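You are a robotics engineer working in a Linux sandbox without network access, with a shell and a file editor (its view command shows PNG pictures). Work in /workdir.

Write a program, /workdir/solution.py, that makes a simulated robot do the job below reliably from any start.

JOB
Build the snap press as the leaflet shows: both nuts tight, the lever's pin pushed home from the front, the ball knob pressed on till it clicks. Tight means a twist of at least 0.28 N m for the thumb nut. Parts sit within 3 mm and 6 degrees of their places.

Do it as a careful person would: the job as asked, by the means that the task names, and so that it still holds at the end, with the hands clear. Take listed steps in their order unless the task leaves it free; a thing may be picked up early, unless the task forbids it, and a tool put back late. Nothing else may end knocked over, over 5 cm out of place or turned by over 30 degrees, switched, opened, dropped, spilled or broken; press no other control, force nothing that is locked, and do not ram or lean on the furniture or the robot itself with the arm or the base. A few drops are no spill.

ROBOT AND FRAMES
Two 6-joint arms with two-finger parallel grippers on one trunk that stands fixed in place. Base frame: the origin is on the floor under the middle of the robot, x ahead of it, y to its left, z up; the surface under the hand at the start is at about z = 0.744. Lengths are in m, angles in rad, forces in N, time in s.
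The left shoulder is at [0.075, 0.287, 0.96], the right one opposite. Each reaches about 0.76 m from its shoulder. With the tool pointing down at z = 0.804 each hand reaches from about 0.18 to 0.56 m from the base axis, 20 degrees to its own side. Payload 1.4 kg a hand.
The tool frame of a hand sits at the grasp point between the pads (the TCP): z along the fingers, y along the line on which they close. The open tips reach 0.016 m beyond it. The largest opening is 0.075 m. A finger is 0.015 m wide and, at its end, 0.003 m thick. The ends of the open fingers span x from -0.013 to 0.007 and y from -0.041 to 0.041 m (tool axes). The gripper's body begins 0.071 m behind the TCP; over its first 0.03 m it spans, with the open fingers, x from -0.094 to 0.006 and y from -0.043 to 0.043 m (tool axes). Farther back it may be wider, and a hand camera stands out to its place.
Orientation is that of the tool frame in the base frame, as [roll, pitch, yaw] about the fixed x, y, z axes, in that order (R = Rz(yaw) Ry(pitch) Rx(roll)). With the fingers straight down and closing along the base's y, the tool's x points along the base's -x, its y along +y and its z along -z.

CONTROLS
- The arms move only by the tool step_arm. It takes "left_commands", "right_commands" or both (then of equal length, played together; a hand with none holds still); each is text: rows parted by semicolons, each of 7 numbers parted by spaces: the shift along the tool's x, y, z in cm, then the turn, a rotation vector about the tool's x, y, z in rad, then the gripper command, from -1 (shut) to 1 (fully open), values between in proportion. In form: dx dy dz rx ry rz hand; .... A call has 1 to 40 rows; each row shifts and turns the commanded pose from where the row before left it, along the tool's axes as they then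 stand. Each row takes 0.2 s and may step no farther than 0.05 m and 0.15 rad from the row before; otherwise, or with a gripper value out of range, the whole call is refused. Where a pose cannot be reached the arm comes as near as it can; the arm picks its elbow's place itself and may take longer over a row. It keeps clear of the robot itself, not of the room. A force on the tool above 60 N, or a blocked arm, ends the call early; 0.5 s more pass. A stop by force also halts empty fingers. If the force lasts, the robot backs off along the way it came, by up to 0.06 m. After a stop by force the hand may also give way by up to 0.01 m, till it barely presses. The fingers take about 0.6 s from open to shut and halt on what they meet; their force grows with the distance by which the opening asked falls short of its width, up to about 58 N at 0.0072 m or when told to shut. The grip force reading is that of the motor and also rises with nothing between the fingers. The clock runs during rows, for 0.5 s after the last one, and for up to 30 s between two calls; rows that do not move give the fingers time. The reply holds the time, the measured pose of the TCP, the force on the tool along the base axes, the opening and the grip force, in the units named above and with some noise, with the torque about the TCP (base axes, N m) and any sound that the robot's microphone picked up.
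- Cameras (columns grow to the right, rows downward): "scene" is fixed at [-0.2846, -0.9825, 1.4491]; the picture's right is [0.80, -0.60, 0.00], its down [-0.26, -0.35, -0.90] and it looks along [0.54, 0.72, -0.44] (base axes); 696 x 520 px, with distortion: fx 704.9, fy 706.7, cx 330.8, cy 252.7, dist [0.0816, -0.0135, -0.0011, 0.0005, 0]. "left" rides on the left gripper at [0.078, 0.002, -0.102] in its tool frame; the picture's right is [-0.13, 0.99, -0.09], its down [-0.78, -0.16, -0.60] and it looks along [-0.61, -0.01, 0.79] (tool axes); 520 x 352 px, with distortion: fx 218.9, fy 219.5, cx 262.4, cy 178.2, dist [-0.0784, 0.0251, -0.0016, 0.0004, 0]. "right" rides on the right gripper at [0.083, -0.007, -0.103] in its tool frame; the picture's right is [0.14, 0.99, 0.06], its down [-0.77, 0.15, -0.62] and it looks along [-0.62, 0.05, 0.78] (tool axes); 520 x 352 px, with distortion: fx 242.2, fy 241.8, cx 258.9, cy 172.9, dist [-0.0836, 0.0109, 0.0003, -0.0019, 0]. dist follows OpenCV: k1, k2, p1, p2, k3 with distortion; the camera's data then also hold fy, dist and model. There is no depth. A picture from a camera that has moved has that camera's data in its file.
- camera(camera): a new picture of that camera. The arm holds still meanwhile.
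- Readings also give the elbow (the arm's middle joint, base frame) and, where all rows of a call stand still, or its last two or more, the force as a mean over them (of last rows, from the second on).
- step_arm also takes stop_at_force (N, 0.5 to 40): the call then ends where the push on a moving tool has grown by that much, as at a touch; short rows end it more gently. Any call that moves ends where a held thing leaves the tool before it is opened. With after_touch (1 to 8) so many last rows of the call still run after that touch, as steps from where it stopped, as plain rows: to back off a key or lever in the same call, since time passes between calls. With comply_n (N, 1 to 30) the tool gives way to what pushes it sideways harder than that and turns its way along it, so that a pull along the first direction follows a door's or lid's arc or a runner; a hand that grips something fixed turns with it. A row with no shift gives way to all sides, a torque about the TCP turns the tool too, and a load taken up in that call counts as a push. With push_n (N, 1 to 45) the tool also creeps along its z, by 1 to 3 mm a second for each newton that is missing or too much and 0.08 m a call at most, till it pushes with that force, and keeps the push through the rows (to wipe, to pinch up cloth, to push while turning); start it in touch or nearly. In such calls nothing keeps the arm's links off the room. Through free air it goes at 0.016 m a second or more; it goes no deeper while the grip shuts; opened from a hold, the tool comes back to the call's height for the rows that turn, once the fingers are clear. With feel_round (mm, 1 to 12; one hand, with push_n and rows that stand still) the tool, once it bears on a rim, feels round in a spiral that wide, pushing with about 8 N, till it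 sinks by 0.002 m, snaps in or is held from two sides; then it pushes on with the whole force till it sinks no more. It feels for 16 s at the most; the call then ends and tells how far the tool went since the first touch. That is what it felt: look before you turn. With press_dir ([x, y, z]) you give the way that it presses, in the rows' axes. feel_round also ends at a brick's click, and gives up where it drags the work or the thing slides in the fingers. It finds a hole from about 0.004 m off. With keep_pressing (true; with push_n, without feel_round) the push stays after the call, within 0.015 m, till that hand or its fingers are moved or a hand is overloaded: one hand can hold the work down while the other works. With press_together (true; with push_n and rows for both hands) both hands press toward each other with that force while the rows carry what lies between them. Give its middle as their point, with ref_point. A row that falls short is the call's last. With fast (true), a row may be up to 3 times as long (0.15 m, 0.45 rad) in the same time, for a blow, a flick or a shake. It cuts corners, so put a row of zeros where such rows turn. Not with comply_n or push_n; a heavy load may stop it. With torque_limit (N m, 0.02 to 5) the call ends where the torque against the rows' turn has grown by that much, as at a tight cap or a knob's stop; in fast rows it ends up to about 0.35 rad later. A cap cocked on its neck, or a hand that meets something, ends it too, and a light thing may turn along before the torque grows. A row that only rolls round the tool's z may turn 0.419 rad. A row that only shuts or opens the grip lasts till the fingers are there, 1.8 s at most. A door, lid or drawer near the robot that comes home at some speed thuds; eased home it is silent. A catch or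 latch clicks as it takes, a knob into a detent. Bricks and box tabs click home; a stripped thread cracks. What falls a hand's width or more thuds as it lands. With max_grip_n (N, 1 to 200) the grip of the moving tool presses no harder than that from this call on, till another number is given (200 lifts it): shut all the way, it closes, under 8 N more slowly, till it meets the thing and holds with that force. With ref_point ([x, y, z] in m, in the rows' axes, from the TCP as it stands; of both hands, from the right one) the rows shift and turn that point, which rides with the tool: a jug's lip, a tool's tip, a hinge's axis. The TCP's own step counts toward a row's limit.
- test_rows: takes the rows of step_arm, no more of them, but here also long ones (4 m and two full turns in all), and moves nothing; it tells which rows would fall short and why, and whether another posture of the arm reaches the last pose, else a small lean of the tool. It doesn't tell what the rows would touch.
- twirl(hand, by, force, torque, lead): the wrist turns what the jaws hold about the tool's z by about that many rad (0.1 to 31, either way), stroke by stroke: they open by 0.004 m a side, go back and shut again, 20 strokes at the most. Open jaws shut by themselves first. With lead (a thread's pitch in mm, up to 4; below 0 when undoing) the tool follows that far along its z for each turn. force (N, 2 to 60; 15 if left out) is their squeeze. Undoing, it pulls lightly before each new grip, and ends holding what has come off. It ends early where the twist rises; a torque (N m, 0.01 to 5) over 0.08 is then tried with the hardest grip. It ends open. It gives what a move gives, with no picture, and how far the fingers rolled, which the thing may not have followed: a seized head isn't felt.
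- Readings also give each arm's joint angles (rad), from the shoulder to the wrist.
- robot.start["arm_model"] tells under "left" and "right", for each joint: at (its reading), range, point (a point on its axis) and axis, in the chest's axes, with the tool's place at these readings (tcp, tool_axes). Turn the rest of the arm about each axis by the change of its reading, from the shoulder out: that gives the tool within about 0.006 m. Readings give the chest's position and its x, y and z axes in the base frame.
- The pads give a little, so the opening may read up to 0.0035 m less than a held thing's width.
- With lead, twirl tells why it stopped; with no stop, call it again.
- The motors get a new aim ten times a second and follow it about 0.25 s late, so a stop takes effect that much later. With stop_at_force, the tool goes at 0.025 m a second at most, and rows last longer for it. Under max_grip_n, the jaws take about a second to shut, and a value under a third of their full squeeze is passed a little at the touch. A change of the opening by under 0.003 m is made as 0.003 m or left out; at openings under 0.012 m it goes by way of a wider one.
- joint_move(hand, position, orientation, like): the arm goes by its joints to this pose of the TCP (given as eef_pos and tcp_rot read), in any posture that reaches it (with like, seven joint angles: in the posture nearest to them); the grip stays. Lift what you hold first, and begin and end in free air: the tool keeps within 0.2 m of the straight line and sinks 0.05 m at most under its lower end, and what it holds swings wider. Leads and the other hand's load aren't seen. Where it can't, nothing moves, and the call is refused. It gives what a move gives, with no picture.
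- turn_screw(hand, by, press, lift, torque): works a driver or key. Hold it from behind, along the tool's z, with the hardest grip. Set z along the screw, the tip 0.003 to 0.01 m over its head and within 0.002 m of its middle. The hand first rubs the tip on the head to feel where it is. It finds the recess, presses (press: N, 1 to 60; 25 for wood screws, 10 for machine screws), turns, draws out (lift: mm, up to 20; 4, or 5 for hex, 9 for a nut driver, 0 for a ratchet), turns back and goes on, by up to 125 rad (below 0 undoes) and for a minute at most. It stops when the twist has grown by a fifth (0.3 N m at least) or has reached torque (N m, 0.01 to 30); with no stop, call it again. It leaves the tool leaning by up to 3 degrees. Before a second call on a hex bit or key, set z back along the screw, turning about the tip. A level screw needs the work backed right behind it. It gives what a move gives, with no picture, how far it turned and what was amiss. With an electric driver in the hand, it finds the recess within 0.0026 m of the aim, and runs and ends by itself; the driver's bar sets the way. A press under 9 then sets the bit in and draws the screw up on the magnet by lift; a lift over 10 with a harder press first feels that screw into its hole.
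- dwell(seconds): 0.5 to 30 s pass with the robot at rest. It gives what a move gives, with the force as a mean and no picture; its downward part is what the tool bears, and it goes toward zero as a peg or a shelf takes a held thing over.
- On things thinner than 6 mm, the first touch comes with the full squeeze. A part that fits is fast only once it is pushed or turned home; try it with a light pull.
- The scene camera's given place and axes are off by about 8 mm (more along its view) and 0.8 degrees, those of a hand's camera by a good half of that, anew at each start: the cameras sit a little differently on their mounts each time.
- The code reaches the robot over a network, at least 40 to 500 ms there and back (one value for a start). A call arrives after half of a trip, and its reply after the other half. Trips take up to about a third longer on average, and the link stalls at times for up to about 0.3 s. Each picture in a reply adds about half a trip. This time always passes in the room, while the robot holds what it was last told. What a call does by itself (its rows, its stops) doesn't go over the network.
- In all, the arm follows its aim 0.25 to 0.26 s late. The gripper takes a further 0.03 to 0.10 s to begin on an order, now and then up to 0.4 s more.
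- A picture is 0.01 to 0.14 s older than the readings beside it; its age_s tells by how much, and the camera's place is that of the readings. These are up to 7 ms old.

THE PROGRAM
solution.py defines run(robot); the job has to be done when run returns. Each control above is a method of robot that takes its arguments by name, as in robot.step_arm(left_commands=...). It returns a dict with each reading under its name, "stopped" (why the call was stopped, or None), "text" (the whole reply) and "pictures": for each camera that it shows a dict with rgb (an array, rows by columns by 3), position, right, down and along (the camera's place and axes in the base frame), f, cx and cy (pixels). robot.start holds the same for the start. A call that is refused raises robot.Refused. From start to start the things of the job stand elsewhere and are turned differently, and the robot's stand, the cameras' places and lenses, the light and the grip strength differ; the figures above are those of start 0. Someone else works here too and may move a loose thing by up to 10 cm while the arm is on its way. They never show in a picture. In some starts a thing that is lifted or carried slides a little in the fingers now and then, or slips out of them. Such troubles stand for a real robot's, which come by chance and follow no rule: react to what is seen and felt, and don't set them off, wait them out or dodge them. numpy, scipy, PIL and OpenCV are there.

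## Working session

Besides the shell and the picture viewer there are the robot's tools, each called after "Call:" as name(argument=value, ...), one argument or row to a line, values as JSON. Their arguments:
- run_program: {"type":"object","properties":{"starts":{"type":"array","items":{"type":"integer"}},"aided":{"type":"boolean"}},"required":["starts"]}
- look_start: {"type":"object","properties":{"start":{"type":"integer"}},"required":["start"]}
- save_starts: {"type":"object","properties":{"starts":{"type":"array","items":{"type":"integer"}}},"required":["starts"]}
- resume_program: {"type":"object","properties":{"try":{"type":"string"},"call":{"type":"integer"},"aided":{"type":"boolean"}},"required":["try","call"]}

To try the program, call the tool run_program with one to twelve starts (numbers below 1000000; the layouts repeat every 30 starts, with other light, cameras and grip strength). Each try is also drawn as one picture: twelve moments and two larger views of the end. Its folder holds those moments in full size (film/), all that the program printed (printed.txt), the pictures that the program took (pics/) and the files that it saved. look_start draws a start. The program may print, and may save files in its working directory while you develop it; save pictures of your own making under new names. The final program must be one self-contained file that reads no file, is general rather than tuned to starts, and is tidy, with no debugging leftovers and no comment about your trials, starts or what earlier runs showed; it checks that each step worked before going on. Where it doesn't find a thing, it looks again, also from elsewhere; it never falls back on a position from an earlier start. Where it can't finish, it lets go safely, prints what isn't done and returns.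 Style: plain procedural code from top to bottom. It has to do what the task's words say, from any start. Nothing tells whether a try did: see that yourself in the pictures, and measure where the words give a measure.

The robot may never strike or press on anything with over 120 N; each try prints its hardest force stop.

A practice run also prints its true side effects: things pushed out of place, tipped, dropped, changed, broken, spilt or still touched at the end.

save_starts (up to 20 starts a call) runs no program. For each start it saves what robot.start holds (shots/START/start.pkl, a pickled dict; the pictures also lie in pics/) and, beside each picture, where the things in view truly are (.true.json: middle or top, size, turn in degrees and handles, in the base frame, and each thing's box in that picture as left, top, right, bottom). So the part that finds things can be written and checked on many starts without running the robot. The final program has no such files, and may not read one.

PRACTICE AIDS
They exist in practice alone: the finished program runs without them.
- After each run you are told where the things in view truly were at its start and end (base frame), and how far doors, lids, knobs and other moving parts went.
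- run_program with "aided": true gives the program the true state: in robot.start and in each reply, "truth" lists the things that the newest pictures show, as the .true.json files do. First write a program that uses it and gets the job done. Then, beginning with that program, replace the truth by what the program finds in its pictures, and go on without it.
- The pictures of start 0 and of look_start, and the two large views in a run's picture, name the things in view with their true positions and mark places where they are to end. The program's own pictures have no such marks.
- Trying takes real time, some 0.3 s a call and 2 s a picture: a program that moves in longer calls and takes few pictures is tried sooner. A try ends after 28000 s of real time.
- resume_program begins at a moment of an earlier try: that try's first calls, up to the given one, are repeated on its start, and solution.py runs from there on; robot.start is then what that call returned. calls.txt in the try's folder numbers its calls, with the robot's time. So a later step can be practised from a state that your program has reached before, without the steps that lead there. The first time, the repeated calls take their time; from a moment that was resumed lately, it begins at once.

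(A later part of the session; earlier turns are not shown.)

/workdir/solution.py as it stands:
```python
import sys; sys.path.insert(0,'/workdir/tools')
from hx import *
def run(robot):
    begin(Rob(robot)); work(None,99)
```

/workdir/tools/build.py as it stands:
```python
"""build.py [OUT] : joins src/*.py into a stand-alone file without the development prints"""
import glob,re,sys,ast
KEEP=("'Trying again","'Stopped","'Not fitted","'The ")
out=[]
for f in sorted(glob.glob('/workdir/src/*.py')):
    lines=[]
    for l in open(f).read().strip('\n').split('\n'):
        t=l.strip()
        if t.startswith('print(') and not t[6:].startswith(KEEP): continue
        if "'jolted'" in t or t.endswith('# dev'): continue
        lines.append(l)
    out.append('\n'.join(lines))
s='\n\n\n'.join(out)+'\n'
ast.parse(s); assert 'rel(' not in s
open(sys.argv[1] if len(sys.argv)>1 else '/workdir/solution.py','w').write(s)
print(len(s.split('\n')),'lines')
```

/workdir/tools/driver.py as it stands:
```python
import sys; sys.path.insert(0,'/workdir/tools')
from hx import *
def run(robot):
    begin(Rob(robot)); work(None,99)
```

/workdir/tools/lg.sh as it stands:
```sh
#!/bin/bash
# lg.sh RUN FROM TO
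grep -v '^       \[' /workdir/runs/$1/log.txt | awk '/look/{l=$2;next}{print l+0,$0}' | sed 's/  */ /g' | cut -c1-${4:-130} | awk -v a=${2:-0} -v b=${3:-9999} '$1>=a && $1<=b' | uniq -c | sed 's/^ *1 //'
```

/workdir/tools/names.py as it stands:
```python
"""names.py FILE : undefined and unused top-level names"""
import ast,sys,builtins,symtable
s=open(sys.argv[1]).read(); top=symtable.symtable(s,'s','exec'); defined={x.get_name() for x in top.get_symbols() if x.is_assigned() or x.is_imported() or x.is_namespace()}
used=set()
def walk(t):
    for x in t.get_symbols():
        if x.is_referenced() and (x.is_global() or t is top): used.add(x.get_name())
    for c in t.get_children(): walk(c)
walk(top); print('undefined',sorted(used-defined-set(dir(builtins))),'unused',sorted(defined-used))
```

```bash
cd /workdir; cp tools/driver.py solution.py; python tools/build.py /tmp/sol.py; python tools/names.py /tmp/sol.py
```

```text
2348 lines
undefined [] unused ['run', 'set_in']
```

Call:
run_program(
  starts=[127,129,131,132,136,137,138,141,142,143,149,153],
)

```text
start 127: the program ran to its end; ended at 1650 s after 1025 calls; force stops 0; side effects: none; picture: runs/056_start127/film.png
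truly, at the start (base frame, m): die table middle [0.662, 0.275, 0.753], turned 56.0 degrees; edge fence middle [0.654, -0.359, 0.759], turned 123.0 degrees; lower die middle [0.462, -0.236, 0.78], turned -166.0 degrees; return spring middle [0.369, -0.174, 0.793], turned -82.0 degrees; return spring middle [0.384, -0.281, 0.793], turned -82.0 degrees; guide bar middle [0.353, 0.273, 0.77], turned 84.0 degrees; ram middle [0.47, -0.347, 0.798], turned 118.0 degrees; press head middle [0.349, 0.079, 0.774], turned 49.0 degrees; press lever middle [0.45, 0.298, 0.773], turned 154.0 degrees; pivot pin middle [0.466, -0.292, 0.775], turned -85.0 degrees; thumb nut middle [0.377, -0.228, 0.775], turned 47.0 degrees; thumb nut middle [0.391, -0.335, 0.775], turned -118.0 degrees; ball knob middle [0.325, -0.29, 0.761], turned -89.0 degrees; peg board middle [0.38, -0.255, 0.76], turned -82.0 degrees; pin rack middle [0.466, -0.292, 0.763], turned -86.0 degrees; tension disc middle [0.377, -0.454, 0.774], turned -119.0 degrees
truly, at the end (base frame, m): die table middle [0.449, 0.003, 0.77], turned 87.0 degrees; edge fence middle [0.486, 0.002, 0.776], turned -94.0 degrees; lower die middle [0.449, 0.004, 0.776], turned -175.0 degrees; return spring middle [0.452, 0.071, 0.788], turned -65.0 degrees; return spring middle [0.445, -0.064, 0.788], turned -9.0 degrees; guide bar middle [0.448, 0.004, 0.817], turned -94.0 degrees; ram middle [0.449, 0.004, 0.84], turned 163.0 degrees; press head middle [0.449, 0.005, 0.874], turned -93.0 degrees; press lever middle [0.451, 0.053, 0.889], turned 91.0 degrees; pivot pin middle [0.441, -0.018, 0.892], turned -94.0 degrees; thumb nut middle [0.453, 0.071, 0.866], turned 123.0 degrees; thumb nut middle [0.444, -0.064, 0.866],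 turned -52.0 degrees; ball knob middle [0.454, 0.129, 0.886], turned -10.0 degrees; tension disc middle [0.377, -0.454, 0.774], turned -119.0 degrees; peg board middle [0.38, -0.254, 0.76], turned -82.0 degrees; cone spring middle [0.348, -0.507, 0.781], turned -119.0 degrees
BUILT
1715

start 129: the program ran to its end; ended at 1563 s after 876 calls; force stops 0; side effects: none; picture: runs/056_start129/film.png
truly, at the start (base frame, m): die table middle [0.672, 0.376, 0.75], turned -126.0 degrees; edge fence middle [0.615, -0.344, 0.756], turned 72.0 degrees; lower die middle [0.527, -0.193, 0.777], turned -48.0 degrees; return spring middle [0.456, -0.166, 0.791], turned -102.0 degrees; return spring middle [0.433, -0.274, 0.791], turned -102.0 degrees; guide bar middle [0.368, 0.259, 0.766], turned -52.0 degrees; ram middle [0.526, -0.307, 0.796], turned -179.0 degrees; press head middle [0.592, 0.447, 0.758], turned 47.0 degrees; press lever middle [0.451, 0.306, 0.769], turned -179.0 degrees; pivot pin middle [0.527, -0.25, 0.772], turned -34.0 degrees; thumb nut middle [0.444, -0.22, 0.773], turned -29.0 degrees; thumb nut middle [0.421, -0.328, 0.773], turned 87.0 degrees; ball knob middle [0.342, -0.138, 0.758], turned -55.0 degrees; tension disc middle [0.409, -0.459, 0.77], turned -74.0 degrees; cone spring middle [0.426, -0.514, 0.776], turned -74.0 degrees; peg board middle [0.447, -0.478, 0.758], turned -74.0 degrees
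truly, at the end (base frame, m): die table middle [0.483, 0.02, 0.767], turned 90.0 degrees; edge fence middle [0.523, 0.019, 0.774], turned -91.0 degrees; lower die middle [0.484, 0.02, 0.773], turned -45.0 degrees; return spring middle [0.483, -0.049, 0.785], turned -113.0 degrees; return spring middle [0.484, 0.089, 0.785], turned -63.0 degrees; guide bar middle [0.484, 0.02, 0.816], turned -91.0 degrees; ram middle [0.484, 0.02, 0.84], turned -157.0 degrees; press head middle [0.484, 0.02, 0.874], turned -91.0 degrees; press lever middle [0.484, 0.07, 0.89], turned 92.0 degrees; pivot pin middle [0.477, -0.003, 0.892], turned -91.0 degrees; thumb nut middle [0.484, 0.089, 0.866], turned -22.0 degrees; thumb nut middle [0.483, -0.049, 0.866], turned 139.0 degrees; ball knob middle [0.485, 0.148, 0.887], turned -21.0 degrees; tension disc middle [0.409, -0.459, 0.77], turned -74.0 degrees; parts board middle [0.456, 0.295, 0.751], turned -74.0 degrees; felt washer middle [0.469, -0.441, 0.77], turned -74.0 degrees
BUILT
1597

start 131: the program ran to its end; ended at 2475 s after 1198 calls; force stops 0; side effects: none; picture: runs/056_start131/film.png
truly, at the start (base frame, m): die table middle [0.464, 0.17, 0.737], turned 179.0 degrees; edge fence middle [0.453, -0.435, 0.743], turned -156.0 degrees; lower die middle [0.497, -0.199, 0.764], turned 19.0 degrees; return spring middle [0.425, -0.199, 0.778], turned -99.0 degrees; return spring middle [0.406, -0.307, 0.778], turned -99.0 degrees; guide bar middle [0.341, 0.349, 0.753], turned -67.0 degrees; ram middle [0.487, -0.313, 0.783], turned 38.0 degrees; press head middle [0.61, 0.387, 0.759], turned -20.0 degrees; press lever middle [0.424, 0.334, 0.755], turned -102.0 degrees; pivot pin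 middle [0.492, -0.256, 0.759], turned -151.0 degrees; thumb nut middle [0.416, -0.253, 0.76], turned -68.0 degrees; thumb nut middle [0.397, -0.362, 0.76], turned 171.0 degrees; ball knob middle [0.342, -0.113, 0.745], turned -126.0 degrees; peg board middle [0.411, -0.28, 0.744], turned -99.0 degrees; pin rack middle [0.492, -0.256, 0.748], turned -95.0 degrees; tension disc middle [0.397, -0.521, 0.756], turned -94.0 degrees
truly, at the end (base frame, m): die table middle [0.462, 0.008, 0.755], turned 91.0 degrees; edge fence middle [0.501, 0.01, 0.761], turned -89.0 degrees; lower die middle [0.463, 0.009, 0.761], turned 9.0 degrees; return spring middle [0.463, 0.078, 0.772], turned -79.0 degrees; return spring middle [0.463, -0.06, 0.772], turned -132.0 degrees; guide bar middle [0.463, 0.009, 0.803], turned 91.0 degrees; ram middle [0.463, 0.009, 0.826], turned 69.0 degrees; press head middle [0.463, 0.009, 0.861], turned -89.0 degrees; press lever middle [0.463, 0.058, 0.876], turned 86.0 degrees; pivot pin middle [0.458, -0.015, 0.879], turned -90.0 degrees; thumb nut middle [0.462, 0.077, 0.852], turned -41.0 degrees; thumb nut middle [0.463, -0.06, 0.852], turned -163.0 degrees; ball knob middle [0.462, 0.135, 0.873], turned 0.0 degrees; peg board middle [0.411, -0.28, 0.744], turned -100.0 degrees; parts board middle [0.423, 0.311, 0.739], turned -102.0 degrees; tension disc middle [0.397, -0.521, 0.756], turned -94.0 degrees
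BUILT
2293

start 132: the program ran to its end; ended at 3889 s after 2454 calls; force stops 0; side effects: none; picture: runs/056_start132/film.png
truly, at the start (base frame, m): die table middle [0.68, 0.392, 0.752], turned -156.0 degrees; edge fence middle [0.586, -0.219, 0.759], turned -148.0 degrees; lower die middle [0.497, -0.048, 0.78], turned -62.0 degrees; return spring middle [0.401, -0.078, 0.794], turned -90.0 degrees; return spring middle [0.4, -0.19, 0.794], turned -90.0 degrees; guide bar middle [0.331, 0.452, 0.77], turned -97.0 degrees; ram middle [0.474, -0.162, 0.799], turned 53.0 degrees; press head middle [0.549, 0.482, 0.76], turned 154.0 degrees; press lever middle [0.408, 0.446, 0.773], turned -117.0 degrees; pivot pin middle [0.486, -0.105, 0.775], turned -31.0 degrees; thumb nut middle [0.4, -0.134, 0.776], turned 123.0 degrees; thumb nut middle [0.4, -0.245, 0.776], turned 137.0 degrees; ball knob middle [0.315, -0.092, 0.761], turned -79.0 degrees; cone spring middle [0.378, -0.403, 0.776], turned -126.0 degrees; tension nut middle [0.424, -0.436, 0.774], turned -126.0 degrees; tension disc middle [0.409, -0.36, 0.77], turned -126.0 degrees
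truly, at the end (base frame, m): die table middle [0.44, 0.11, 0.77], turned 90.0 degrees; edge fence middle [0.48, 0.111, 0.777], turned -90.0 degrees; lower die middle [0.44, 0.11, 0.776], turned -32.0 degrees; return spring middle [0.441, 0.04, 0.788], turned -67.0 degrees; return spring middle [0.44, 0.18, 0.788], turned -88.0 degrees; guide bar middle [0.44, 0.11, 0.819], turned 90.0 degrees; ram middle [0.441, 0.11, 0.843], turned 79.0 degrees; press head middle [0.441, 0.109, 0.878], turned -90.0 degrees; press lever middle [0.439, 0.261, 0.754], turned -180.0 degrees; pivot pin middle [0.486, -0.105, 0.775], turned -31.0 degrees; thumb nut middle [0.44, 0.18, 0.869], turned -111.0 degrees; thumb nut middle [0.441, 0.04, 0.869], turned 1.0 degrees; ball knob middle [0.315, -0.092, 0.761], turned -79.0 degrees; cone spring middle [0.378, -0.403, 0.776], turned -126.0 degrees; tension disc middle [0.409, -0.36, 0.77], turned -126.0 degrees; tension nut middle [0.424, -0.436, 0.774], turned -126.0 degrees
the pin cannot be fitted
3692

start 136: the program ran to its end; ended at 1864 s after 940 calls; force stops 0; side effects: none; picture: runs/056_start136/film.png
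truly, at the start (base frame, m): die table middle [0.665, 0.318, 0.752], turned -22.0 degrees; edge fence middle [0.49, -0.409, 0.758], turned 74.0 degrees; lower die middle [0.497, -0.179, 0.779], turned -158.0 degrees; return spring middle [0.425, -0.152, 0.793], turned -100.0 degrees; return spring middle [0.407, -0.26, 0.793], turned -100.0 degrees; guide bar middle [0.356, 0.258, 0.768], turned 93.0 degrees; ram middle [0.504, -0.292, 0.797], turned -127.0 degrees; press head middle [0.473, 0.397, 0.782], turned -101.0 degrees; press lever middle [0.41, 0.278, 0.771], turned 86.0 degrees; pivot pin middle [0.501, -0.236, 0.774], turned -54.0 degrees; thumb nut middle [0.416, -0.206, 0.775], turned -41.0 degrees; thumb nut middle [0.397, -0.313, 0.775], turned 111.0 degrees; ball knob middle [0.34, -0.132, 0.76], turned -83.0 degrees; cone spring middle [0.375, -0.535, 0.775], turned -114.0 degrees; tension disc middle [0.396, -0.487, 0.769], turned -114.0 degrees; tension nut middle [0.426, -0.558, 0.773], turned -114.0 degrees
truly, at the end (base frame, m): die table middle [0.449, -0.004, 0.769], turned -93.0 degrees; edge fence middle [0.487, -0.006, 0.776], turned 87.0 degrees; lower die middle [0.45, -0.004, 0.775], turned -171.0 degrees; return spring middle [0.446, -0.072, 0.787], turned 81.0 degrees; return spring middle [0.454, 0.065, 0.787], turned -59.0 degrees; guide bar middle [0.449, -0.004, 0.817], turned 87.0 degrees; ram middle [0.45, -0.004, 0.84], turned -90.0 degrees; press head middle [0.449, -0.004, 0.875], turned -93.0 degrees; press lever middle [0.451, 0.045, 0.89], turned 87.0 degrees; pivot pin middle [0.442, -0.027, 0.893], turned 87.0 degrees; thumb nut middle [0.453, 0.064, 0.866], turned 80.0 degrees; thumb nut middle [0.446, -0.072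, 0.866], turned -103.0 degrees; ball knob middle [0.455, 0.122, 0.887], turned -5.0 degrees; parts board middle [0.406, 0.267, 0.753], turned -89.0 degrees; tension disc middle [0.396, -0.487, 0.769], turned -114.0 degrees; peg board middle [0.411, -0.233, 0.759], turned -100.0 degrees
BUILT
1737

start 137: the program ran to its end; ended at 1764 s after 911 calls; force stops 0; side effects: none; picture: runs/056_start137/film.png
truly, at the start (base frame, m): die table middle [0.741, 0.347, 0.746], turned 19.0 degrees; edge fence middle [0.584, -0.309, 0.752], turned 19.0 degrees; lower die middle [0.527, -0.13, 0.773], turned -91.0 degrees; return spring middle [0.445, -0.109, 0.787], turned -105.0 degrees; return spring middle [0.418, -0.215, 0.787], turned -105.0 degrees; guide bar middle [0.362, 0.323, 0.763], turned 91.0 degrees; ram middle [0.498, -0.239, 0.792], turned 64.0 degrees; press head middle [0.506, 0.195, 0.768], turned 175.0 degrees; press lever middle [0.453, 0.361, 0.766], turned 111.0 degrees; pivot pin middle [0.512, -0.185, 0.768], turned -55.0 degrees; thumb nut middle [0.432, -0.162, 0.769], turned 35.0 degrees; thumb nut middle [0.404, -0.267, 0.769], turned 146.0 degrees; ball knob middle [0.341, -0.221, 0.754], turned -60.0 degrees; peg board middle [0.425, -0.188, 0.753], turned -105.0 degrees; pin rack middle [0.512, -0.185, 0.757], turned -105.0 degrees; tension disc middle [0.382, -0.444, 0.766], turned -119.0 degrees
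truly, at the end (base frame, m): die table middle [0.481, 0.032, 0.764], turned 87.0 degrees; edge fence middle [0.52, 0.029, 0.77], turned 85.0 degrees; lower die middle [0.482, 0.032, 0.769], turned -126.0 degrees; return spring middle [0.476, -0.036, 0.781], turned 42.0 degrees; return spring middle [0.487, 0.1, 0.781], turned -77.0 degrees; guide bar middle [0.481, 0.032, 0.811], turned -94.0 degrees; ram middle [0.482, 0.032, 0.835], turned 102.0 degrees; press head middle [0.481, 0.033, 0.869], turned -94.0 degrees; press lever middle [0.485, 0.082, 0.884], turned 85.0 degrees; pivot pin middle [0.475, 0.01, 0.887], turned 86.0 degrees; thumb nut middle [0.487, 0.1, 0.86], turned 127.0 degrees; thumb nut middle [0.476, -0.036, 0.86], turned -31.0 degrees; ball knob middle [0.49, 0.158, 0.881], turned -16.0 degrees; tension disc middle [0.382, -0.444, 0.766], turned -119.0 degrees; cone spring middle [0.354, -0.494, 0.772], turned -119.0 degrees; felt washer middle [0.435, -0.474, 0.766], turned -119.0 degrees
BUILT
1671

start 138: the program ran to its end; ended at 1683 s after 973 calls; force stops 0; side effects: none; picture: runs/056_start138/film.png
truly, at the start (base frame, m): die table middle [0.723, 0.219, 0.737], turned -164.0 degrees; edge fence middle [0.581, -0.517, 0.744], turned -26.0 degrees; lower die middle [0.457, -0.281, 0.765], turned 63.0 degrees; return spring middle [0.382, -0.245, 0.778], turned -98.0 degrees; return spring middle [0.367, -0.354, 0.778], turned -98.0 degrees; guide bar middle [0.365, 0.259, 0.755], turned 85.0 degrees; ram middle [0.505, -0.384, 0.783], turned -143.0 degrees; press head middle [0.56, 0.28, 0.769], turned -159.0 degrees; press lever middle [0.444, 0.229, 0.758], turned 81.0 degrees; pivot pin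 middle [0.481, -0.333, 0.759], turned 75.0 degrees; thumb nut middle [0.375, -0.299, 0.76], turned 166.0 degrees; thumb nut middle [0.359, -0.408, 0.76], turned 53.0 degrees; ball knob middle [0.313, -0.264, 0.745], turned 172.0 degrees; peg board middle [0.371, -0.326, 0.745], turned -98.0 degrees; pin rack middle [0.481, -0.333, 0.748], turned -65.0 degrees; parts board middle [0.438, 0.216, 0.74], turned -110.0 degrees
truly, at the end (base frame, m): die table middle [0.447, -0.063, 0.755], turned -95.0 degrees; edge fence middle [0.485, -0.067, 0.761], turned 85.0 degrees; lower die middle [0.447, -0.063, 0.761], turned 49.0 degrees; return spring middle [0.453, 0.005, 0.772], turned 38.0 degrees; return spring middle [0.441, -0.13, 0.772], turned -167.0 degrees; guide bar middle [0.448, -0.063, 0.803], turned -95.0 degrees; ram middle [0.447, -0.063, 0.826], turned -88.0 degrees; press head middle [0.447, -0.062, 0.86], turned -95.0 degrees; press lever middle [0.452, -0.013, 0.876], turned 78.0 degrees; pivot pin middle [0.44, -0.085, 0.879], turned 85.0 degrees; thumb nut middle [0.453, 0.005, 0.852], turned 114.0 degrees; thumb nut middle [0.441, -0.131, 0.852], turned 40.0 degrees; ball knob middle [0.458, 0.064, 0.873], turned -3.0 degrees; peg board middle [0.371, -0.326, 0.745], turned -98.0 degrees; parts board middle [0.438, 0.216, 0.74], turned -110.0 degrees; pin rack middle [0.481, -0.333, 0.748], turned -65.0 degrees
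BUILT
1681

start 141: the program ran to its end; ended at 4353 s after 1646 calls; force stops 0; side effects: none; picture: runs/056_start141/film.png
truly, at the start (base frame, m): die table middle [0.58, 0.331, 0.738], turned 31.0 degrees; edge fence middle [0.615, -0.331, 0.745], turned -136.0 degrees; lower die middle [0.451, -0.264, 0.766], turned 5.0 degrees; return spring middle [0.373, -0.158, 0.779], turned -92.0 degrees; return spring middle [0.37, -0.267, 0.779], turned -92.0 degrees; guide bar middle [0.343, 0.257, 0.755], turned 115.0 degrees; ram middle [0.478, -0.373, 0.784], turned -7.0 degrees; press head middle [0.465, 0.349, 0.777], turned -70.0 degrees; press lever middle [0.415, 0.303, 0.755], turned 104.0 degrees; pivot pin middle [0.465, -0.318, 0.76], turned 175.0 degrees; thumb nut middle [0.371, -0.213, 0.761], turned 74.0 degrees; thumb nut middle [0.368, -0.321, 0.761], turned 104.0 degrees; ball knob middle [0.302, -0.316, 0.747], turned 87.0 degrees; peg board middle [0.37, -0.24, 0.746], turned -92.0 degrees; parts board middle [0.409, 0.292, 0.74], turned -76.0 degrees; pin rack middle [0.465, -0.318, 0.749], turned -76.0 degrees
truly, at the end (base frame, m): die table middle [0.431, -0.011, 0.756], turned -91.0 degrees; lower die middle [0.432, -0.01, 0.762], turned -8.0 degrees; return spring middle [0.434, 0.057, 0.773], turned 141.0 degrees; return spring middle [0.43, -0.079, 0.773], turned 174.0 degrees; guide bar middle [0.432, -0.011, 0.803], turned 89.0 degrees; ram middle [0.432, -0.011, 0.827], turned 40.0 degrees; press head middle [0.432, -0.011, 0.861], turned -92.0 degrees; press lever middle [0.434, 0.038, 0.876], turned 88.0 degrees; pivot pin middle [0.425, -0.034, 0.879], turned 88.0 degrees; thumb nut middle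 [0.433, 0.057, 0.852], turned -161.0 degrees; thumb nut middle [0.43, -0.078, 0.852], turned -76.0 degrees; parts board middle [0.409, 0.293, 0.74], turned -76.0 degrees; peg board middle [0.371, -0.24, 0.746], turned -92.0 degrees; pin rack middle [0.465, -0.319, 0.749], turned -76.0 degrees; tension disc middle [0.411, -0.541, 0.756], turned -116.0 degrees; cone spring middle [0.387, -0.588, 0.762], turned -116.0 degrees
the knob cannot be fitted
3820

start 142: the program ran to its end; ended at 1880 s after 1088 calls; force stops 0; side effects: none; picture: runs/056_start142/film.png
truly, at the start (base frame, m): die table middle [0.621, 0.354, 0.744], turned 4.0 degrees; edge fence middle [0.588, -0.363, 0.75], turned -89.0 degrees; lower die middle [0.505, -0.295, 0.77], turned -111.0 degrees; return spring middle [0.398, -0.252, 0.783], turned -110.0 degrees; return spring middle [0.362, -0.35, 0.783], turned -110.0 degrees; guide bar middle [0.337, 0.283, 0.762], turned -95.0 degrees; ram middle [0.479, -0.398, 0.787], turned 62.0 degrees; press head middle [0.422, 0.054, 0.781], turned -51.0 degrees; press lever middle [0.405, 0.3, 0.764], turned -82.0 degrees; pivot pin middle [0.492, -0.347, 0.765], turned 58.0 degrees; thumb nut middle [0.38, -0.301, 0.766], turned 173.0 degrees; thumb nut middle [0.345, -0.398, 0.766], turned 21.0 degrees; ball knob middle [0.258, -0.304, 0.752], turned -67.0 degrees; peg board middle [0.371, -0.325, 0.751], turned -110.0 degrees; felt washer middle [0.406, -0.481, 0.763], turned -51.0 degrees; tension disc middle [0.361, -0.518, 0.763], turned -51.0 degrees
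truly, at the end (base frame, m): die table middle [0.413, -0.034, 0.761], turned -90.0 degrees; edge fence middle [0.449, -0.033, 0.767], turned 90.0 degrees; lower die middle [0.413, -0.033, 0.766], turned -91.0 degrees; return spring middle [0.413, 0.031, 0.777], turned -13.0 degrees; return spring middle [0.412, -0.098, 0.777], turned 173.0 degrees; guide bar middle [0.413, -0.033, 0.806], turned 90.0 degrees; ram middle [0.413, -0.033, 0.828], turned 115.0 degrees; press head middle [0.412, -0.034, 0.86], turned -90.0 degrees; press lever middle [0.413, 0.013, 0.875], turned 96.0 degrees; pivot pin middle [0.407, -0.056, 0.878], turned 90.0 degrees; thumb nut middle [0.413, 0.032, 0.852], turned 139.0 degrees; thumb nut middle [0.412, -0.098, 0.852], turned -27.0 degrees; ball knob middle [0.413, 0.086, 0.872], turned 7.0 degrees; peg board middle [0.371, -0.325, 0.751], turned -110.0 degrees; parts board middle [0.413, 0.28, 0.747], turned -82.0 degrees; felt washer middle [0.406, -0.481, 0.763], turned -51.0 degrees
BUILT
1859

start 143: the program ran to its end; ended at 1683 s after 1001 calls; force stops 0; side effects: none; picture: runs/056_start143/film.png
truly, at the start (base frame, m): die table middle [0.733, 0.295, 0.741], turned -89.0 degrees; edge fence middle [0.557, -0.437, 0.748], turned 6.0 degrees; lower die middle [0.536, -0.17, 0.769], turned -89.0 degrees; return spring middle [0.424, -0.184, 0.782], turned -94.0 degrees; return spring middle [0.418, -0.293, 0.782], turned -94.0 degrees; guide bar middle [0.399, 0.226, 0.757], turned 109.0 degrees; ram middle [0.525, -0.283, 0.787], turned -127.0 degrees; press head middle [0.582, 0.318, 0.763], turned 165.0 degrees; press lever middle [0.463, 0.226, 0.76], turned -101.0 degrees; pivot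 pin middle [0.531, -0.227, 0.763], turned 3.0 degrees; thumb nut middle [0.421, -0.239, 0.764], turned -9.0 degrees; thumb nut middle [0.414, -0.348, 0.764], turned 63.0 degrees; ball knob middle [0.354, -0.155, 0.749], turned -105.0 degrees; peg board middle [0.419, -0.266, 0.749], turned -94.0 degrees; pin rack middle [0.531, -0.227, 0.752], turned -96.0 degrees; parts board middle [0.466, 0.213, 0.743], turned -101.0 degrees
truly, at the end (base frame, m): die table middle [0.486, -0.009, 0.759], turned 87.0 degrees; edge fence middle [0.524, -0.012, 0.765], turned 87.0 degrees; lower die middle [0.486, -0.01, 0.765], turned -116.0 degrees; return spring middle [0.489, 0.058, 0.776], turned -51.0 degrees; return spring middle [0.483, -0.077, 0.776], turned -119.0 degrees; guide bar middle [0.486, -0.01, 0.807], turned 87.0 degrees; ram middle [0.486, -0.01, 0.83], turned -104.0 degrees; press head middle [0.487, -0.01, 0.864], turned -93.0 degrees; press lever middle [0.49, 0.038, 0.88], turned 59.0 degrees; pivot pin middle [0.48, -0.033, 0.882], turned -94.0 degrees; thumb nut middle [0.489, 0.058, 0.856], turned 0.0 degrees; thumb nut middle [0.483, -0.078, 0.856], turned 107.0 degrees; ball knob middle [0.494, 0.115, 0.878], turned -4.0 degrees; peg board middle [0.419, -0.266, 0.749], turned -93.0 degrees; parts board middle [0.466, 0.213, 0.743], turned -101.0 degrees; tension disc middle [0.448, -0.54, 0.759], turned -106.0 degrees
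BUILT
1763

start 149: the program ran to its end; ended at 102 s after 53 calls; force stops 0; side effects: press table is still touched; picture: runs/056_start149/film.png
truly, at the start (base frame, m): die table middle [0.521, 0.469, 0.738], turned -48.0 degrees; edge fence middle [0.553, -0.111, 0.744], turned -136.0 degrees; lower die middle [0.427, -0.002, 0.765], turned 38.0 degrees; return spring middle [0.355, -0.019, 0.778], turned -89.0 degrees; return spring middle [0.357, -0.127, 0.778], turned -89.0 degrees; guide bar middle [0.258, 0.473, 0.755], turned 109.0 degrees; ram middle [0.465, -0.108, 0.783], turned 141.0 degrees; press head middle [0.45, 0.547, 0.767], turned -39.0 degrees; press lever middle [0.315, 0.503, 0.757], turned -97.0 degrees; pivot pin middle [0.446, -0.055, 0.759], turned 132.0 degrees; thumb nut middle [0.356, -0.073, 0.76], turned -154.0 degrees; thumb nut middle [0.357, -0.182, 0.76], turned 47.0 degrees; ball knob middle [0.263, 0.042, 0.746], turned 84.0 degrees; peg board middle [0.356, -0.1, 0.745], turned -89.0 degrees; pin rack middle [0.446, -0.055, 0.748], turned -70.0 degrees; leaflet middle [0.583, 0.185, 0.872], turned -85.0 degrees
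truly, at the end (base frame, m): die table middle [0.522, 0.471, 0.75], turned -48.0 degrees; edge fence middle [0.553, -0.111, 0.744], turned -136.0 degrees; lower die middle [0.427, -0.002, 0.765], turned 38.0 degrees; return spring middle [0.355, -0.019, 0.778], turned -89.0 degrees; return spring middle [0.357, -0.127, 0.778], turned -89.0 degrees; guide bar middle [0.258, 0.473, 0.755], turned 109.0 degrees; ram middle [0.465, -0.108, 0.783], turned 141.0 degrees; press head middle [0.334, 0.33, 0.759], turned 5.0 degrees; press lever middle [0.315, 0.503, 0.757], turned -97.0 degrees; pivot pin middle [0.446, -0.055, 0.759], turned 132.0 degrees; thumb nut middle [0.356, -0.073, 0.76], turned -154.0 degrees; thumb nut middle [0.357, -0.182, 0.76], turned 47.0 degrees; ball knob middle [0.263, 0.042, 0.746], turned 84.0 degrees; parts board middle [0.32, 0.479, 0.74], turned -97.0 degrees; tension disc middle [0.324, -0.364, 0.759], turned -59.0 degrees; felt washer middle [0.38, -0.331, 0.759], turned -59.0 degrees
the die table cannot be fitted
305

start 153: the program ran to its end; ended at 1670 s after 859 calls; force stops 0; side effects: none; picture: runs/056_start153/film.png
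truly, at the start (base frame, m): die table middle [0.322, 0.197, 0.757], turned -96.0 degrees; edge fence middle [0.345, -0.054, 0.763], turned -124.0 degrees; lower die middle [0.51, -0.117, 0.784], turned -6.0 degrees; return spring middle [0.428, -0.086, 0.798], turned -86.0 degrees; return spring middle [0.435, -0.196, 0.798], turned -86.0 degrees; guide bar middle [0.288, 0.389, 0.774], turned -76.0 degrees; ram middle [0.534, -0.228, 0.803], turned -112.0 degrees; press head middle [0.392, 0.152, 0.796], turned -75.0 degrees; press lever middle [0.369, 0.434, 0.776], turned -76.0 degrees; pivot pin middle [0.522, -0.172, 0.779], turned -71.0 degrees; thumb nut middle [0.431, -0.141, 0.78], turned 23.0 degrees; thumb nut middle [0.438, -0.251, 0.78], turned -114.0 degrees; ball knob middle [0.367, -0.126, 0.765], turned -81.0 degrees; peg board middle [0.433, -0.168, 0.764], turned -86.0 degrees; tension disc middle [0.422, -0.383, 0.775], turned -82.0 degrees; pin rack middle [0.522, -0.172, 0.767], turned -78.0 degrees
truly, at the end (base frame, m): die table middle [0.441, 0.103, 0.774], turned -84.0 degrees; edge fence middle [0.479, 0.107, 0.781], turned 96.0 degrees; lower die middle [0.441, 0.102, 0.78], turned -1.0 degrees; return spring middle [0.448, 0.035, 0.792], turned 107.0 degrees; return spring middle [0.434, 0.171, 0.792], turned -58.0 degrees; guide bar middle [0.441, 0.102, 0.822], turned 96.0 degrees; ram middle [0.441, 0.103, 0.846], turned -78.0 degrees; press head middle [0.442, 0.103, 0.88], turned -84.0 degrees; press lever middle [0.437, 0.153, 0.896], turned 94.0 degrees; pivot pin middle [0.439, 0.08, 0.898], turned -85.0 degrees; thumb nut middle [0.434, 0.171, 0.872], turned 85.0 degrees; thumb nut middle [0.448, 0.034, 0.872],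 turned -4.0 degrees; ball knob middle [0.429, 0.229, 0.893], turned 3.0 degrees; tension disc middle [0.422, -0.383, 0.775], turned -82.0 degrees; cone spring middle [0.429, -0.436, 0.78], turned -82.0 degrees; felt washer middle [0.479, -0.375, 0.774], turned -82.0 degrees
BUILT
1633
```

```bash
cd /workdir; bash tools/lg.sh 056_start149 | tail -40
```

```text
53 Trying again: the left arm finds no free way
53 aside die table 3.4
53 Trying again: the left arm finds no free way
53 carry die table inf 0.07
53 aside die table 3.4
53 Trying again: the left arm finds no free way
53 carry die table inf 0.07
53 aside die table 3.4
53 Trying again: the left arm finds no free way
53 carry die table inf 0.07
53 aside die table 3.4
53 Trying again: the left arm finds no free way
53 aside die table 3.4
53 Trying again: the left arm finds no free way
53 carry die table inf 0.07
53 aside die table 3.4
53 Trying again: the left arm finds no free way
53 carry die table inf 0.07
53 aside die table 3.4
53 Trying again: the left arm finds no free way
53 carry die table inf 0.07
53 aside die table 3.4
53 Trying again: the left arm finds no free way
53 aside die table 3.4
53 Trying again: the left arm finds no free way
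53 carry die table inf 0.07
53 aside die table 3.4
53 Trying again: the left arm finds no free way
53 carry die table inf 0.07
53 aside die table 3.4
53 Trying again: the left arm finds no free way
53 STOPPED the die table cannot be fitted
53 CHECKPOINT 53 stop t=102
53 aside die table 3.4
53 The left hand is not clear yet: the left arm finds no free way
53 aside die table 3.4
53 The left hand is not clear yet: the left arm finds no free way
53 aside die table 3.4
53 The left hand is not clear yet: the left arm finds no free way
53 CHECKPOINT 53 end t=102
```

```bash
cd /workdir; cat src/i_looking.py
```

```text
# ---------------------------------------------------------------- looking

ROUGH = ('leaflet', 'parts board', 'other board')
FAINT = ('spring', 'nut')
VIEWS = {'left': ((-0.07, 0.17, 0), (-0.05, 0.31, 0), (0.04, 0.33, 20)), 'right': ((-0.05, -0.22, 0), (0.04, -0.31, 20), (-0.03, -0.42, 8))}
SCANS = np.array([[(-0.1, 0.02, 0), (-0.1, 0.22, 0), (0.07, 0.2, 0), (0.13, 0.37, 0), (-0.05, 0.39, 0)],
                  [(-0.1, -0.13, 0), (-0.1, -0.33, 0), (0.08, -0.22, 0), (0.13, -0.4, 0), (-0.05, -0.47, 0)]])


def arrive(hand, joints):
    """Takes an arm to a posture if a free way leads there, by a detour if it is stopped."""
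    for detour in (False, True, True):
        stops = free_way(hand, joints, detour)
        if stops is None:
            return False
        if follow(hand, through(stops, STRIDE)) or np.abs(arms[hand]['joints'] - joints).max() < 0.07:
            if arms[hand]['adrift']:
                reset_aim(hand)
            return True
    raise Trouble('the %s arm was stopped' % hand)


def go(hand, joints):
    if not arrive(hand, joints):
        raise Trouble('the %s arm finds no free way' % hand)


def at_rest(hand):
    return np.abs(arms[hand]['joints'] - rest_posture(hand)).max() < 0.1


def park(hand):
    """Takes an arm to its rest; the other arm goes first if it is in the way."""
    if not at_rest(hand) and not arrive(hand, rest_posture(hand)):
        if not at_rest(OTHER[hand]):
            go(OTHER[hand], rest_posture(OTHER[hand]))
        go(hand, PARKED[hand])


def look(hand, names=None):
    """Takes a picture and fits things to it."""
    shot = develop(hand, state['robot'].camera(camera=hand)['pictures'][hand])
    if not held_by(hand):
        fit_fingers(shot)
    refit([shot], names)
    return shot


def refit(shots, names=None):
    now = state['readings']
    for shot in shots:
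        take_readings(shot['readings'])
        shot['grippers'] = gripper_solids('left') + gripper_solids('right')
        shot['camera'] = camera_frame(shot['hand'])
        for name in sorted(present() if names is None else names, key=lambda name: not is_anchor(shot, name)):
            if kind_of(name) not in ROUGH and shot['seen'].get(name, 0) <= 0.4:
                if (fit_thing(shot, name) or 1) <= 0.4 and is_anchor(shot, name):
                    slots = arms[shot['hand']]['slots'][PLAY]
                    state['spread'][slots, slots] += np.square([0.003] + [0.002] * 3 + [0.008] * 3)
                    fit_thing(shot, name)
    take_readings(now)


def face(hand, points, nearest, unlike=(), without=(), beside=None, steepness=-1):
    """Tries to take a camera to where it sees the points well, and from another side than the cameras in unlike."""
    arm, centre, count = arms[hand], points.mean(0), 2500
    tools = pointing(*RANDOM.uniform((-110, -10, -60), (110, 70, 60), (count, 3)).T)
    distances = nearest + RANDOM.uniform(0, 0.4, count) ** 2
    rays = unit(RANDOM.uniform((-0.7, -0.52, 1), (0.7, -0.22, 1), (count, 3))) * distances[:, None]
    tools = pose(centre) @ tools @ pose(-apply(arm['mount'], rays))
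    joints, eyes = joints_wanted(hand, tools), (tools @ arm['mount'])[:, :3, 3]
    merit = (room_to_move(joints) > 0.08) / distances / (6 + length(joints - arm['joints']))
    merit *= ramp(unit(eyes - centre)[:, 2], steepness - 0.45, steepness)
    for camera in unlike:
        merit *= length(np.cross(unit(eyes - centre), unit(camera[:3, 3] - centre)))
    merit[merit > 0] *= ramp(gaps_of(hand, joints[merit > 0], arm['opening'], beside=beside)[0].min(1), 0.018, 0.03)
    best = np.argsort(-merit)[:40]
    bodies = all_bodies(without) + gripper_solids(OTHER[hand])
    merit = merit[best] * [0.1 + np.mean(depth_behind(eyes[k], points, bodies, 2) < 0.003) for k in best]
    return any(merit[k] > 0 and arrive(hand, joints[best[k]]) for k in best_apart(merit, joints[best], 3))


def free_hands(spot):
    return sorted((hand for hand in HANDS if not held_by(hand)), key=lambda hand: length(spot - FOOT[hand]))


def look_at(name, points, distance, shots, steepness):
    """Adds a picture of where a part may be, from another side than the last ones."""
    for hand in free_hands(points[0]):
        park(OTHER[hand])
        arms[hand]['opening'] = OPEN
        if face(hand, points, distance, [shot['camera'] for shot in shots[-2:]], [name], steepness=steepness):
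            shots.append(look(hand, [other for other in present() if other != name]))
            return True
    return False


def look_from(hand, x, y, pitch):
    """A view from high up, given from the middle of the base."""
    place = np.maximum(frame_of('base')[:2, 3] + (x, y), (0.25, -1))
    heading = np.arctan2(*(place - FOOT[hand][:2])[::-1]) / DEG
    go(hand, within_reach(joints_for(hand, shift(*place, table_height() + 0.2) @ pointing(heading / 3, pitch))))
    return look(hand)


def meet_base(hand):
    """Looks for the base from the start, then from further places."""
    side, shots = np.sign(FOOT[hand][1]), []
    arms[hand]['opening'] = OPEN
    for x, y in ((0.31, 0.11), (0.36, 0.1), (0.33, 0.17), (0.27, 0.1), (0.38, 0.13)):
        goal = joints_for(hand, shift(x, 0.03 + side * y, 0.98) @ pointing(-side * 15, 12))
        follow(hand, between(arms[hand]['joints'], goal, STRIDE))
        shots.append(look(hand, []))
        if len(shots) > 1 and find_base(hand, shots[-2:]):
            refit(shots)
            return shots
    raise Trouble('the base is not to be seen')


def home_of(name):
    """Where to search for a part that stands in the rack or on the peg board."""
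    board, height = ('peg board', 24) if kind_of(name) in ('spring', 'nut') else ('rack', 36)
    middle = frame_of(board)[:2, 3] - frame_of('base')[:2, 3]
    half = np.abs(frame_of(board)[:2, 1]) * (SHAPES[board]['high'][1] - 22) * MM + 0.005
    return dict(low=middle - half, high=middle + half, height=height, yaws=[0])


def find_all(left, right):
    """Finds every thing in the pictures of the left and the right hand."""
    refit(left + right)
    find('leaflet 1', left + right, (0.06, -0.12), (0.18, 0.06), yaws=(-6, -2, 2, 6))
    find('leaflet 2', left + right, (0, -0.76), (0.2, -0.62), yaws=(-6, -2, 2, 6))
    for name in ('spring 1', 'spring 2'):
        find(name, right, (-0.14, -0.45), (0.06, -0.1), height=24, yaws=[0])
    middle = (frame_of('spring 1') + frame_of('spring 2'))[:2, 3] / 2 - frame_of('base')[:2, 3]
    find('peg board', right, middle - (0.02, 0.05), middle + (0.02, 0.05))
    find('rack', right, (-0.02, -0.4), (0.15, -0.15))
    for name in ('nut 1', 'nut 2', 'lower die', 'ram', 'pin'):
        find(name, right, **home_of(name))
    find('parts board', left, (-0.15, 0.12), (0.1, 0.42), yaws=range(-45, 46, 9))
    find('other board', right, (-0.18, -0.65), (0.08, -0.38))
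    refit(left + right)
    for name in ('head', 'guide bar', 'lever', 'die table'):
        find(name, left, (-0.2, -0.1 * (name == 'head')), (0.3, 0.5))
        confirm(name, left)
    for name in ('fence', 'knob'):
        find(name, right, (-0.2, -0.55), (0.3, 0))
        confirm(name, right)
    find('parts board', left, (-0.15, 0.12), (0.1, 0.42), yaws=range(-45, 46, 9))


def survey():
    left, right = meet_base('left'), meet_base('right')
    left += [look_from('left', *view) for view in VIEWS['left']]
    right += [look_from('right', *view) for view in VIEWS['right']]
    find_all(left, right)


def stands_free(name):
    points = apply(frame_of(name), things[name]['shape']['inside'] * things[name]['size'] * MM)
    on_table = apply(inverse(frame_of('base')), points)[:, 0].mean() > TABLE_FRONT - 0.025
    return on_table and np.mean(gaps_to_room(points, 0, [name, 'parts board']) > 0) > 0.6


def shares_of(name, shots):
    """Fits a thing anew to the pictures that have it in view; gives the share of its edges that fit in each."""
    for shot in shots:
        shot['seen'].pop(name, None)
    refit(shots, [name])
    return [shot['seen'][name] for shot in shots if name in shot['seen']]


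def thin_end_evidence(shot, frame):
    """How much a picture speaks for the lever's thin end being where this frame of the lever puts it."""
    form, size = things['lever']['shape'], things['lever']['size']
    edges = visible_edges(shot, form['edges'][form['edges'][:, 1] > 112], frame, size, all_bodies(['lever']) + [(form['solids'], frame, size)])
    if len(edges) < 12:
        return 0
    share = fit_edges(shot, edges, inverse(shot['camera']) @ frame, size, np.diag(doubt_of(1, 1, 0, 0) ** 2))[3]
    return (share - 0.4) * np.sqrt(len(edges))


def turn_if_reversed(name, shots):
    """Takes the lever to lie end for end from now on, if the pictures clearly speak for that; tells whether they do."""
    if name != 'lever':
        return False
    ends = np.arange(98, 153, 3)
    ways = [pose(), *scaled(shift(y=ends) @ turn(EZ, 180), things[name]['size'])]
    margins = np.r_[0, np.where(ends == 101, 2, 2.1 * np.sqrt(len(shots)))]
    best = np.argmax([sum(thin_end_evidence(shot, frame_of(name) @ way) for shot in shots) for way in ways] - margins)
    if best:
        print('reversed', ends[best - 1])
        things[name]['frame'] = things[name]['frame'] @ ways[best]
        loosen(name, doubt_of(2, 1, 1, 1))
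        shares_of(name, shots)
    return best > 0


def sightings(shot, points, bodies):
    """The pixels of points, and whether they are in plain view past the bodies and the grippers."""
    eye, seen_as = shot['camera'][:3, 3], apply(inverse(shot['camera']), points)
    pixels = seen_as[:, :2] / np.maximum(seen_as[:, 2:], 0.03) * shot['f'] + CANVAS / 2
    hidden = np.maximum(depth_behind(eye, points, bodies, 1), depth_behind(eye, points, shot['grippers'], 3)) > 0
    return pixels, ~hidden & (seen_as[:, 2] > 0.03) & (sample(shot['valid'], pixels[None], cv2.INTER_NEAREST)[0] > 0)


def shows_brass(shot):
    """Whether a picture has the colour of the pin's head where that is believed to be."""
    points = np.vstack([radius * spokes(0, EZ) + height * EZ for radius in (0.002, 0.005) for height in (0.004, 0.01)])
    pixels, shown = sightings(shot, apply(frame_of('pin'), points), all_bodies(['pin']))
    return sample(shot['colours']['yellow'], pixels[None])[0] @ shown > 0.12 * (shown.sum() + 4)


def confirm(name, shots, least=0.44):
    """Whether the pictures show a thing where it is believed to be; if not, it counts as lost."""
    shares = shares_of(name, shots)
    if turn_if_reversed(name, shots):
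        shares = shares_of(name, shots)
    fits = shares and max(shares) + np.mean(shares) >= 2 * least and (name != 'pin' or any(map(shows_brass, shots)))
    things[name]['lost'] = not (fits and (is_engaged(name) or stands_free(name)))
    print('confirm', name, np.round(shares, 2), rel(name).round(1))
    return not things[name]['lost']


def find_in_seat(name, shots, expected=True):
    """Looks whether a part is in its seat or on the way down to it."""
    support, place, mouths = SEATS[name]
    places = place @ shift(z=np.arange(-1, mouths[0], 0.5))
    things[name]['lost'] = True
    for shot in shots:
        prepare_search(shot, things[name]['shape']['colour'])
    merit = likeness(kind_of(name), shots, placed(support, places), things[name]['size'], 1.3, 300)
    believe_on(name, support, places[merit.argmax()], np.abs(in_axes_of(place).T @ doubt_of(0.5, 1.5, 2, 1)))
    return confirm(name, shots, 0.3 if expected and kind_of(name) in FAINT else 0.42)


def find_near(name, shots, spot, reach):
    """Keeps the best of several searches round a spot, if a picture from a new side bears it out."""
    middle, found = spot[:2] - frame_of('base')[:2, 3], []
    searches = [dict(low=middle - half, high=middle + half, tumbled=k > 1) for k, half in enumerate([reach] * 5 + [0.02])]
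    for options in searches + [home_of(name)] * (kind_of(name) in ON_PEGS):
        merit = find(name, shots[-7:], **options) * (0.9 if options.get('tumbled') else 1)
        found.append((merit * stands_free(name), snapshot()))
    merit, saved = max(found, key=lambda entry: entry[0])
    recall(saved)
    things[name]['lost'] = merit < 0.07
    print('find_near', name, np.round([entry[0] for entry in found], 2), frame_of(name)[:3, 3], frame_of(name)[2, :3])
    if name in present() and confirm(name, shots) and look_at(name, thing_beads(name, frame_of(name))[0], 0.16, shots, 0.8):
        confirm(name, shots[-1:])
    return name in present()


def seek(name):
    """Finds a part that is not where it was thought to be: from nearby, else all over the table."""
    spot, shots = np.r_[frame_of(name)[:2, 3], table_height() + 0.03], []
    at_seat = length((frame_of(name) - seat_of(name))[:2, 3]) < 0.04 and things[SEATS[name][0]]['built']
    for distance in (0.18, 0.22, 0.3, 0.34):
        look_at(name, (seat_of(name)[:3, 3] if at_seat else spot)[None], distance, shots, 0.6 if at_seat else 0.85)
        if len(shots) > 1 and (at_seat and find_in_seat(name, shots, things[name]['fast']) or find_near(name, shots, spot, 0.65 * distance)):
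            return
    for spots in sorted(apply(frame_of('base'), SCANS), key=lambda spots: length(spots.mean(0) - spot)):
        for point in spots + RANDOM.normal(size=spots.shape) * (0.02, 0.02, 0):
            look_at(name, point[None], 0.26, shots, 0.85)
        if find_near(name, shots, spots.mean(0) + 0.05 * EX, np.array([0.25, 0.33])):
            return
    things[name]['frame'] = pose(spot)
```

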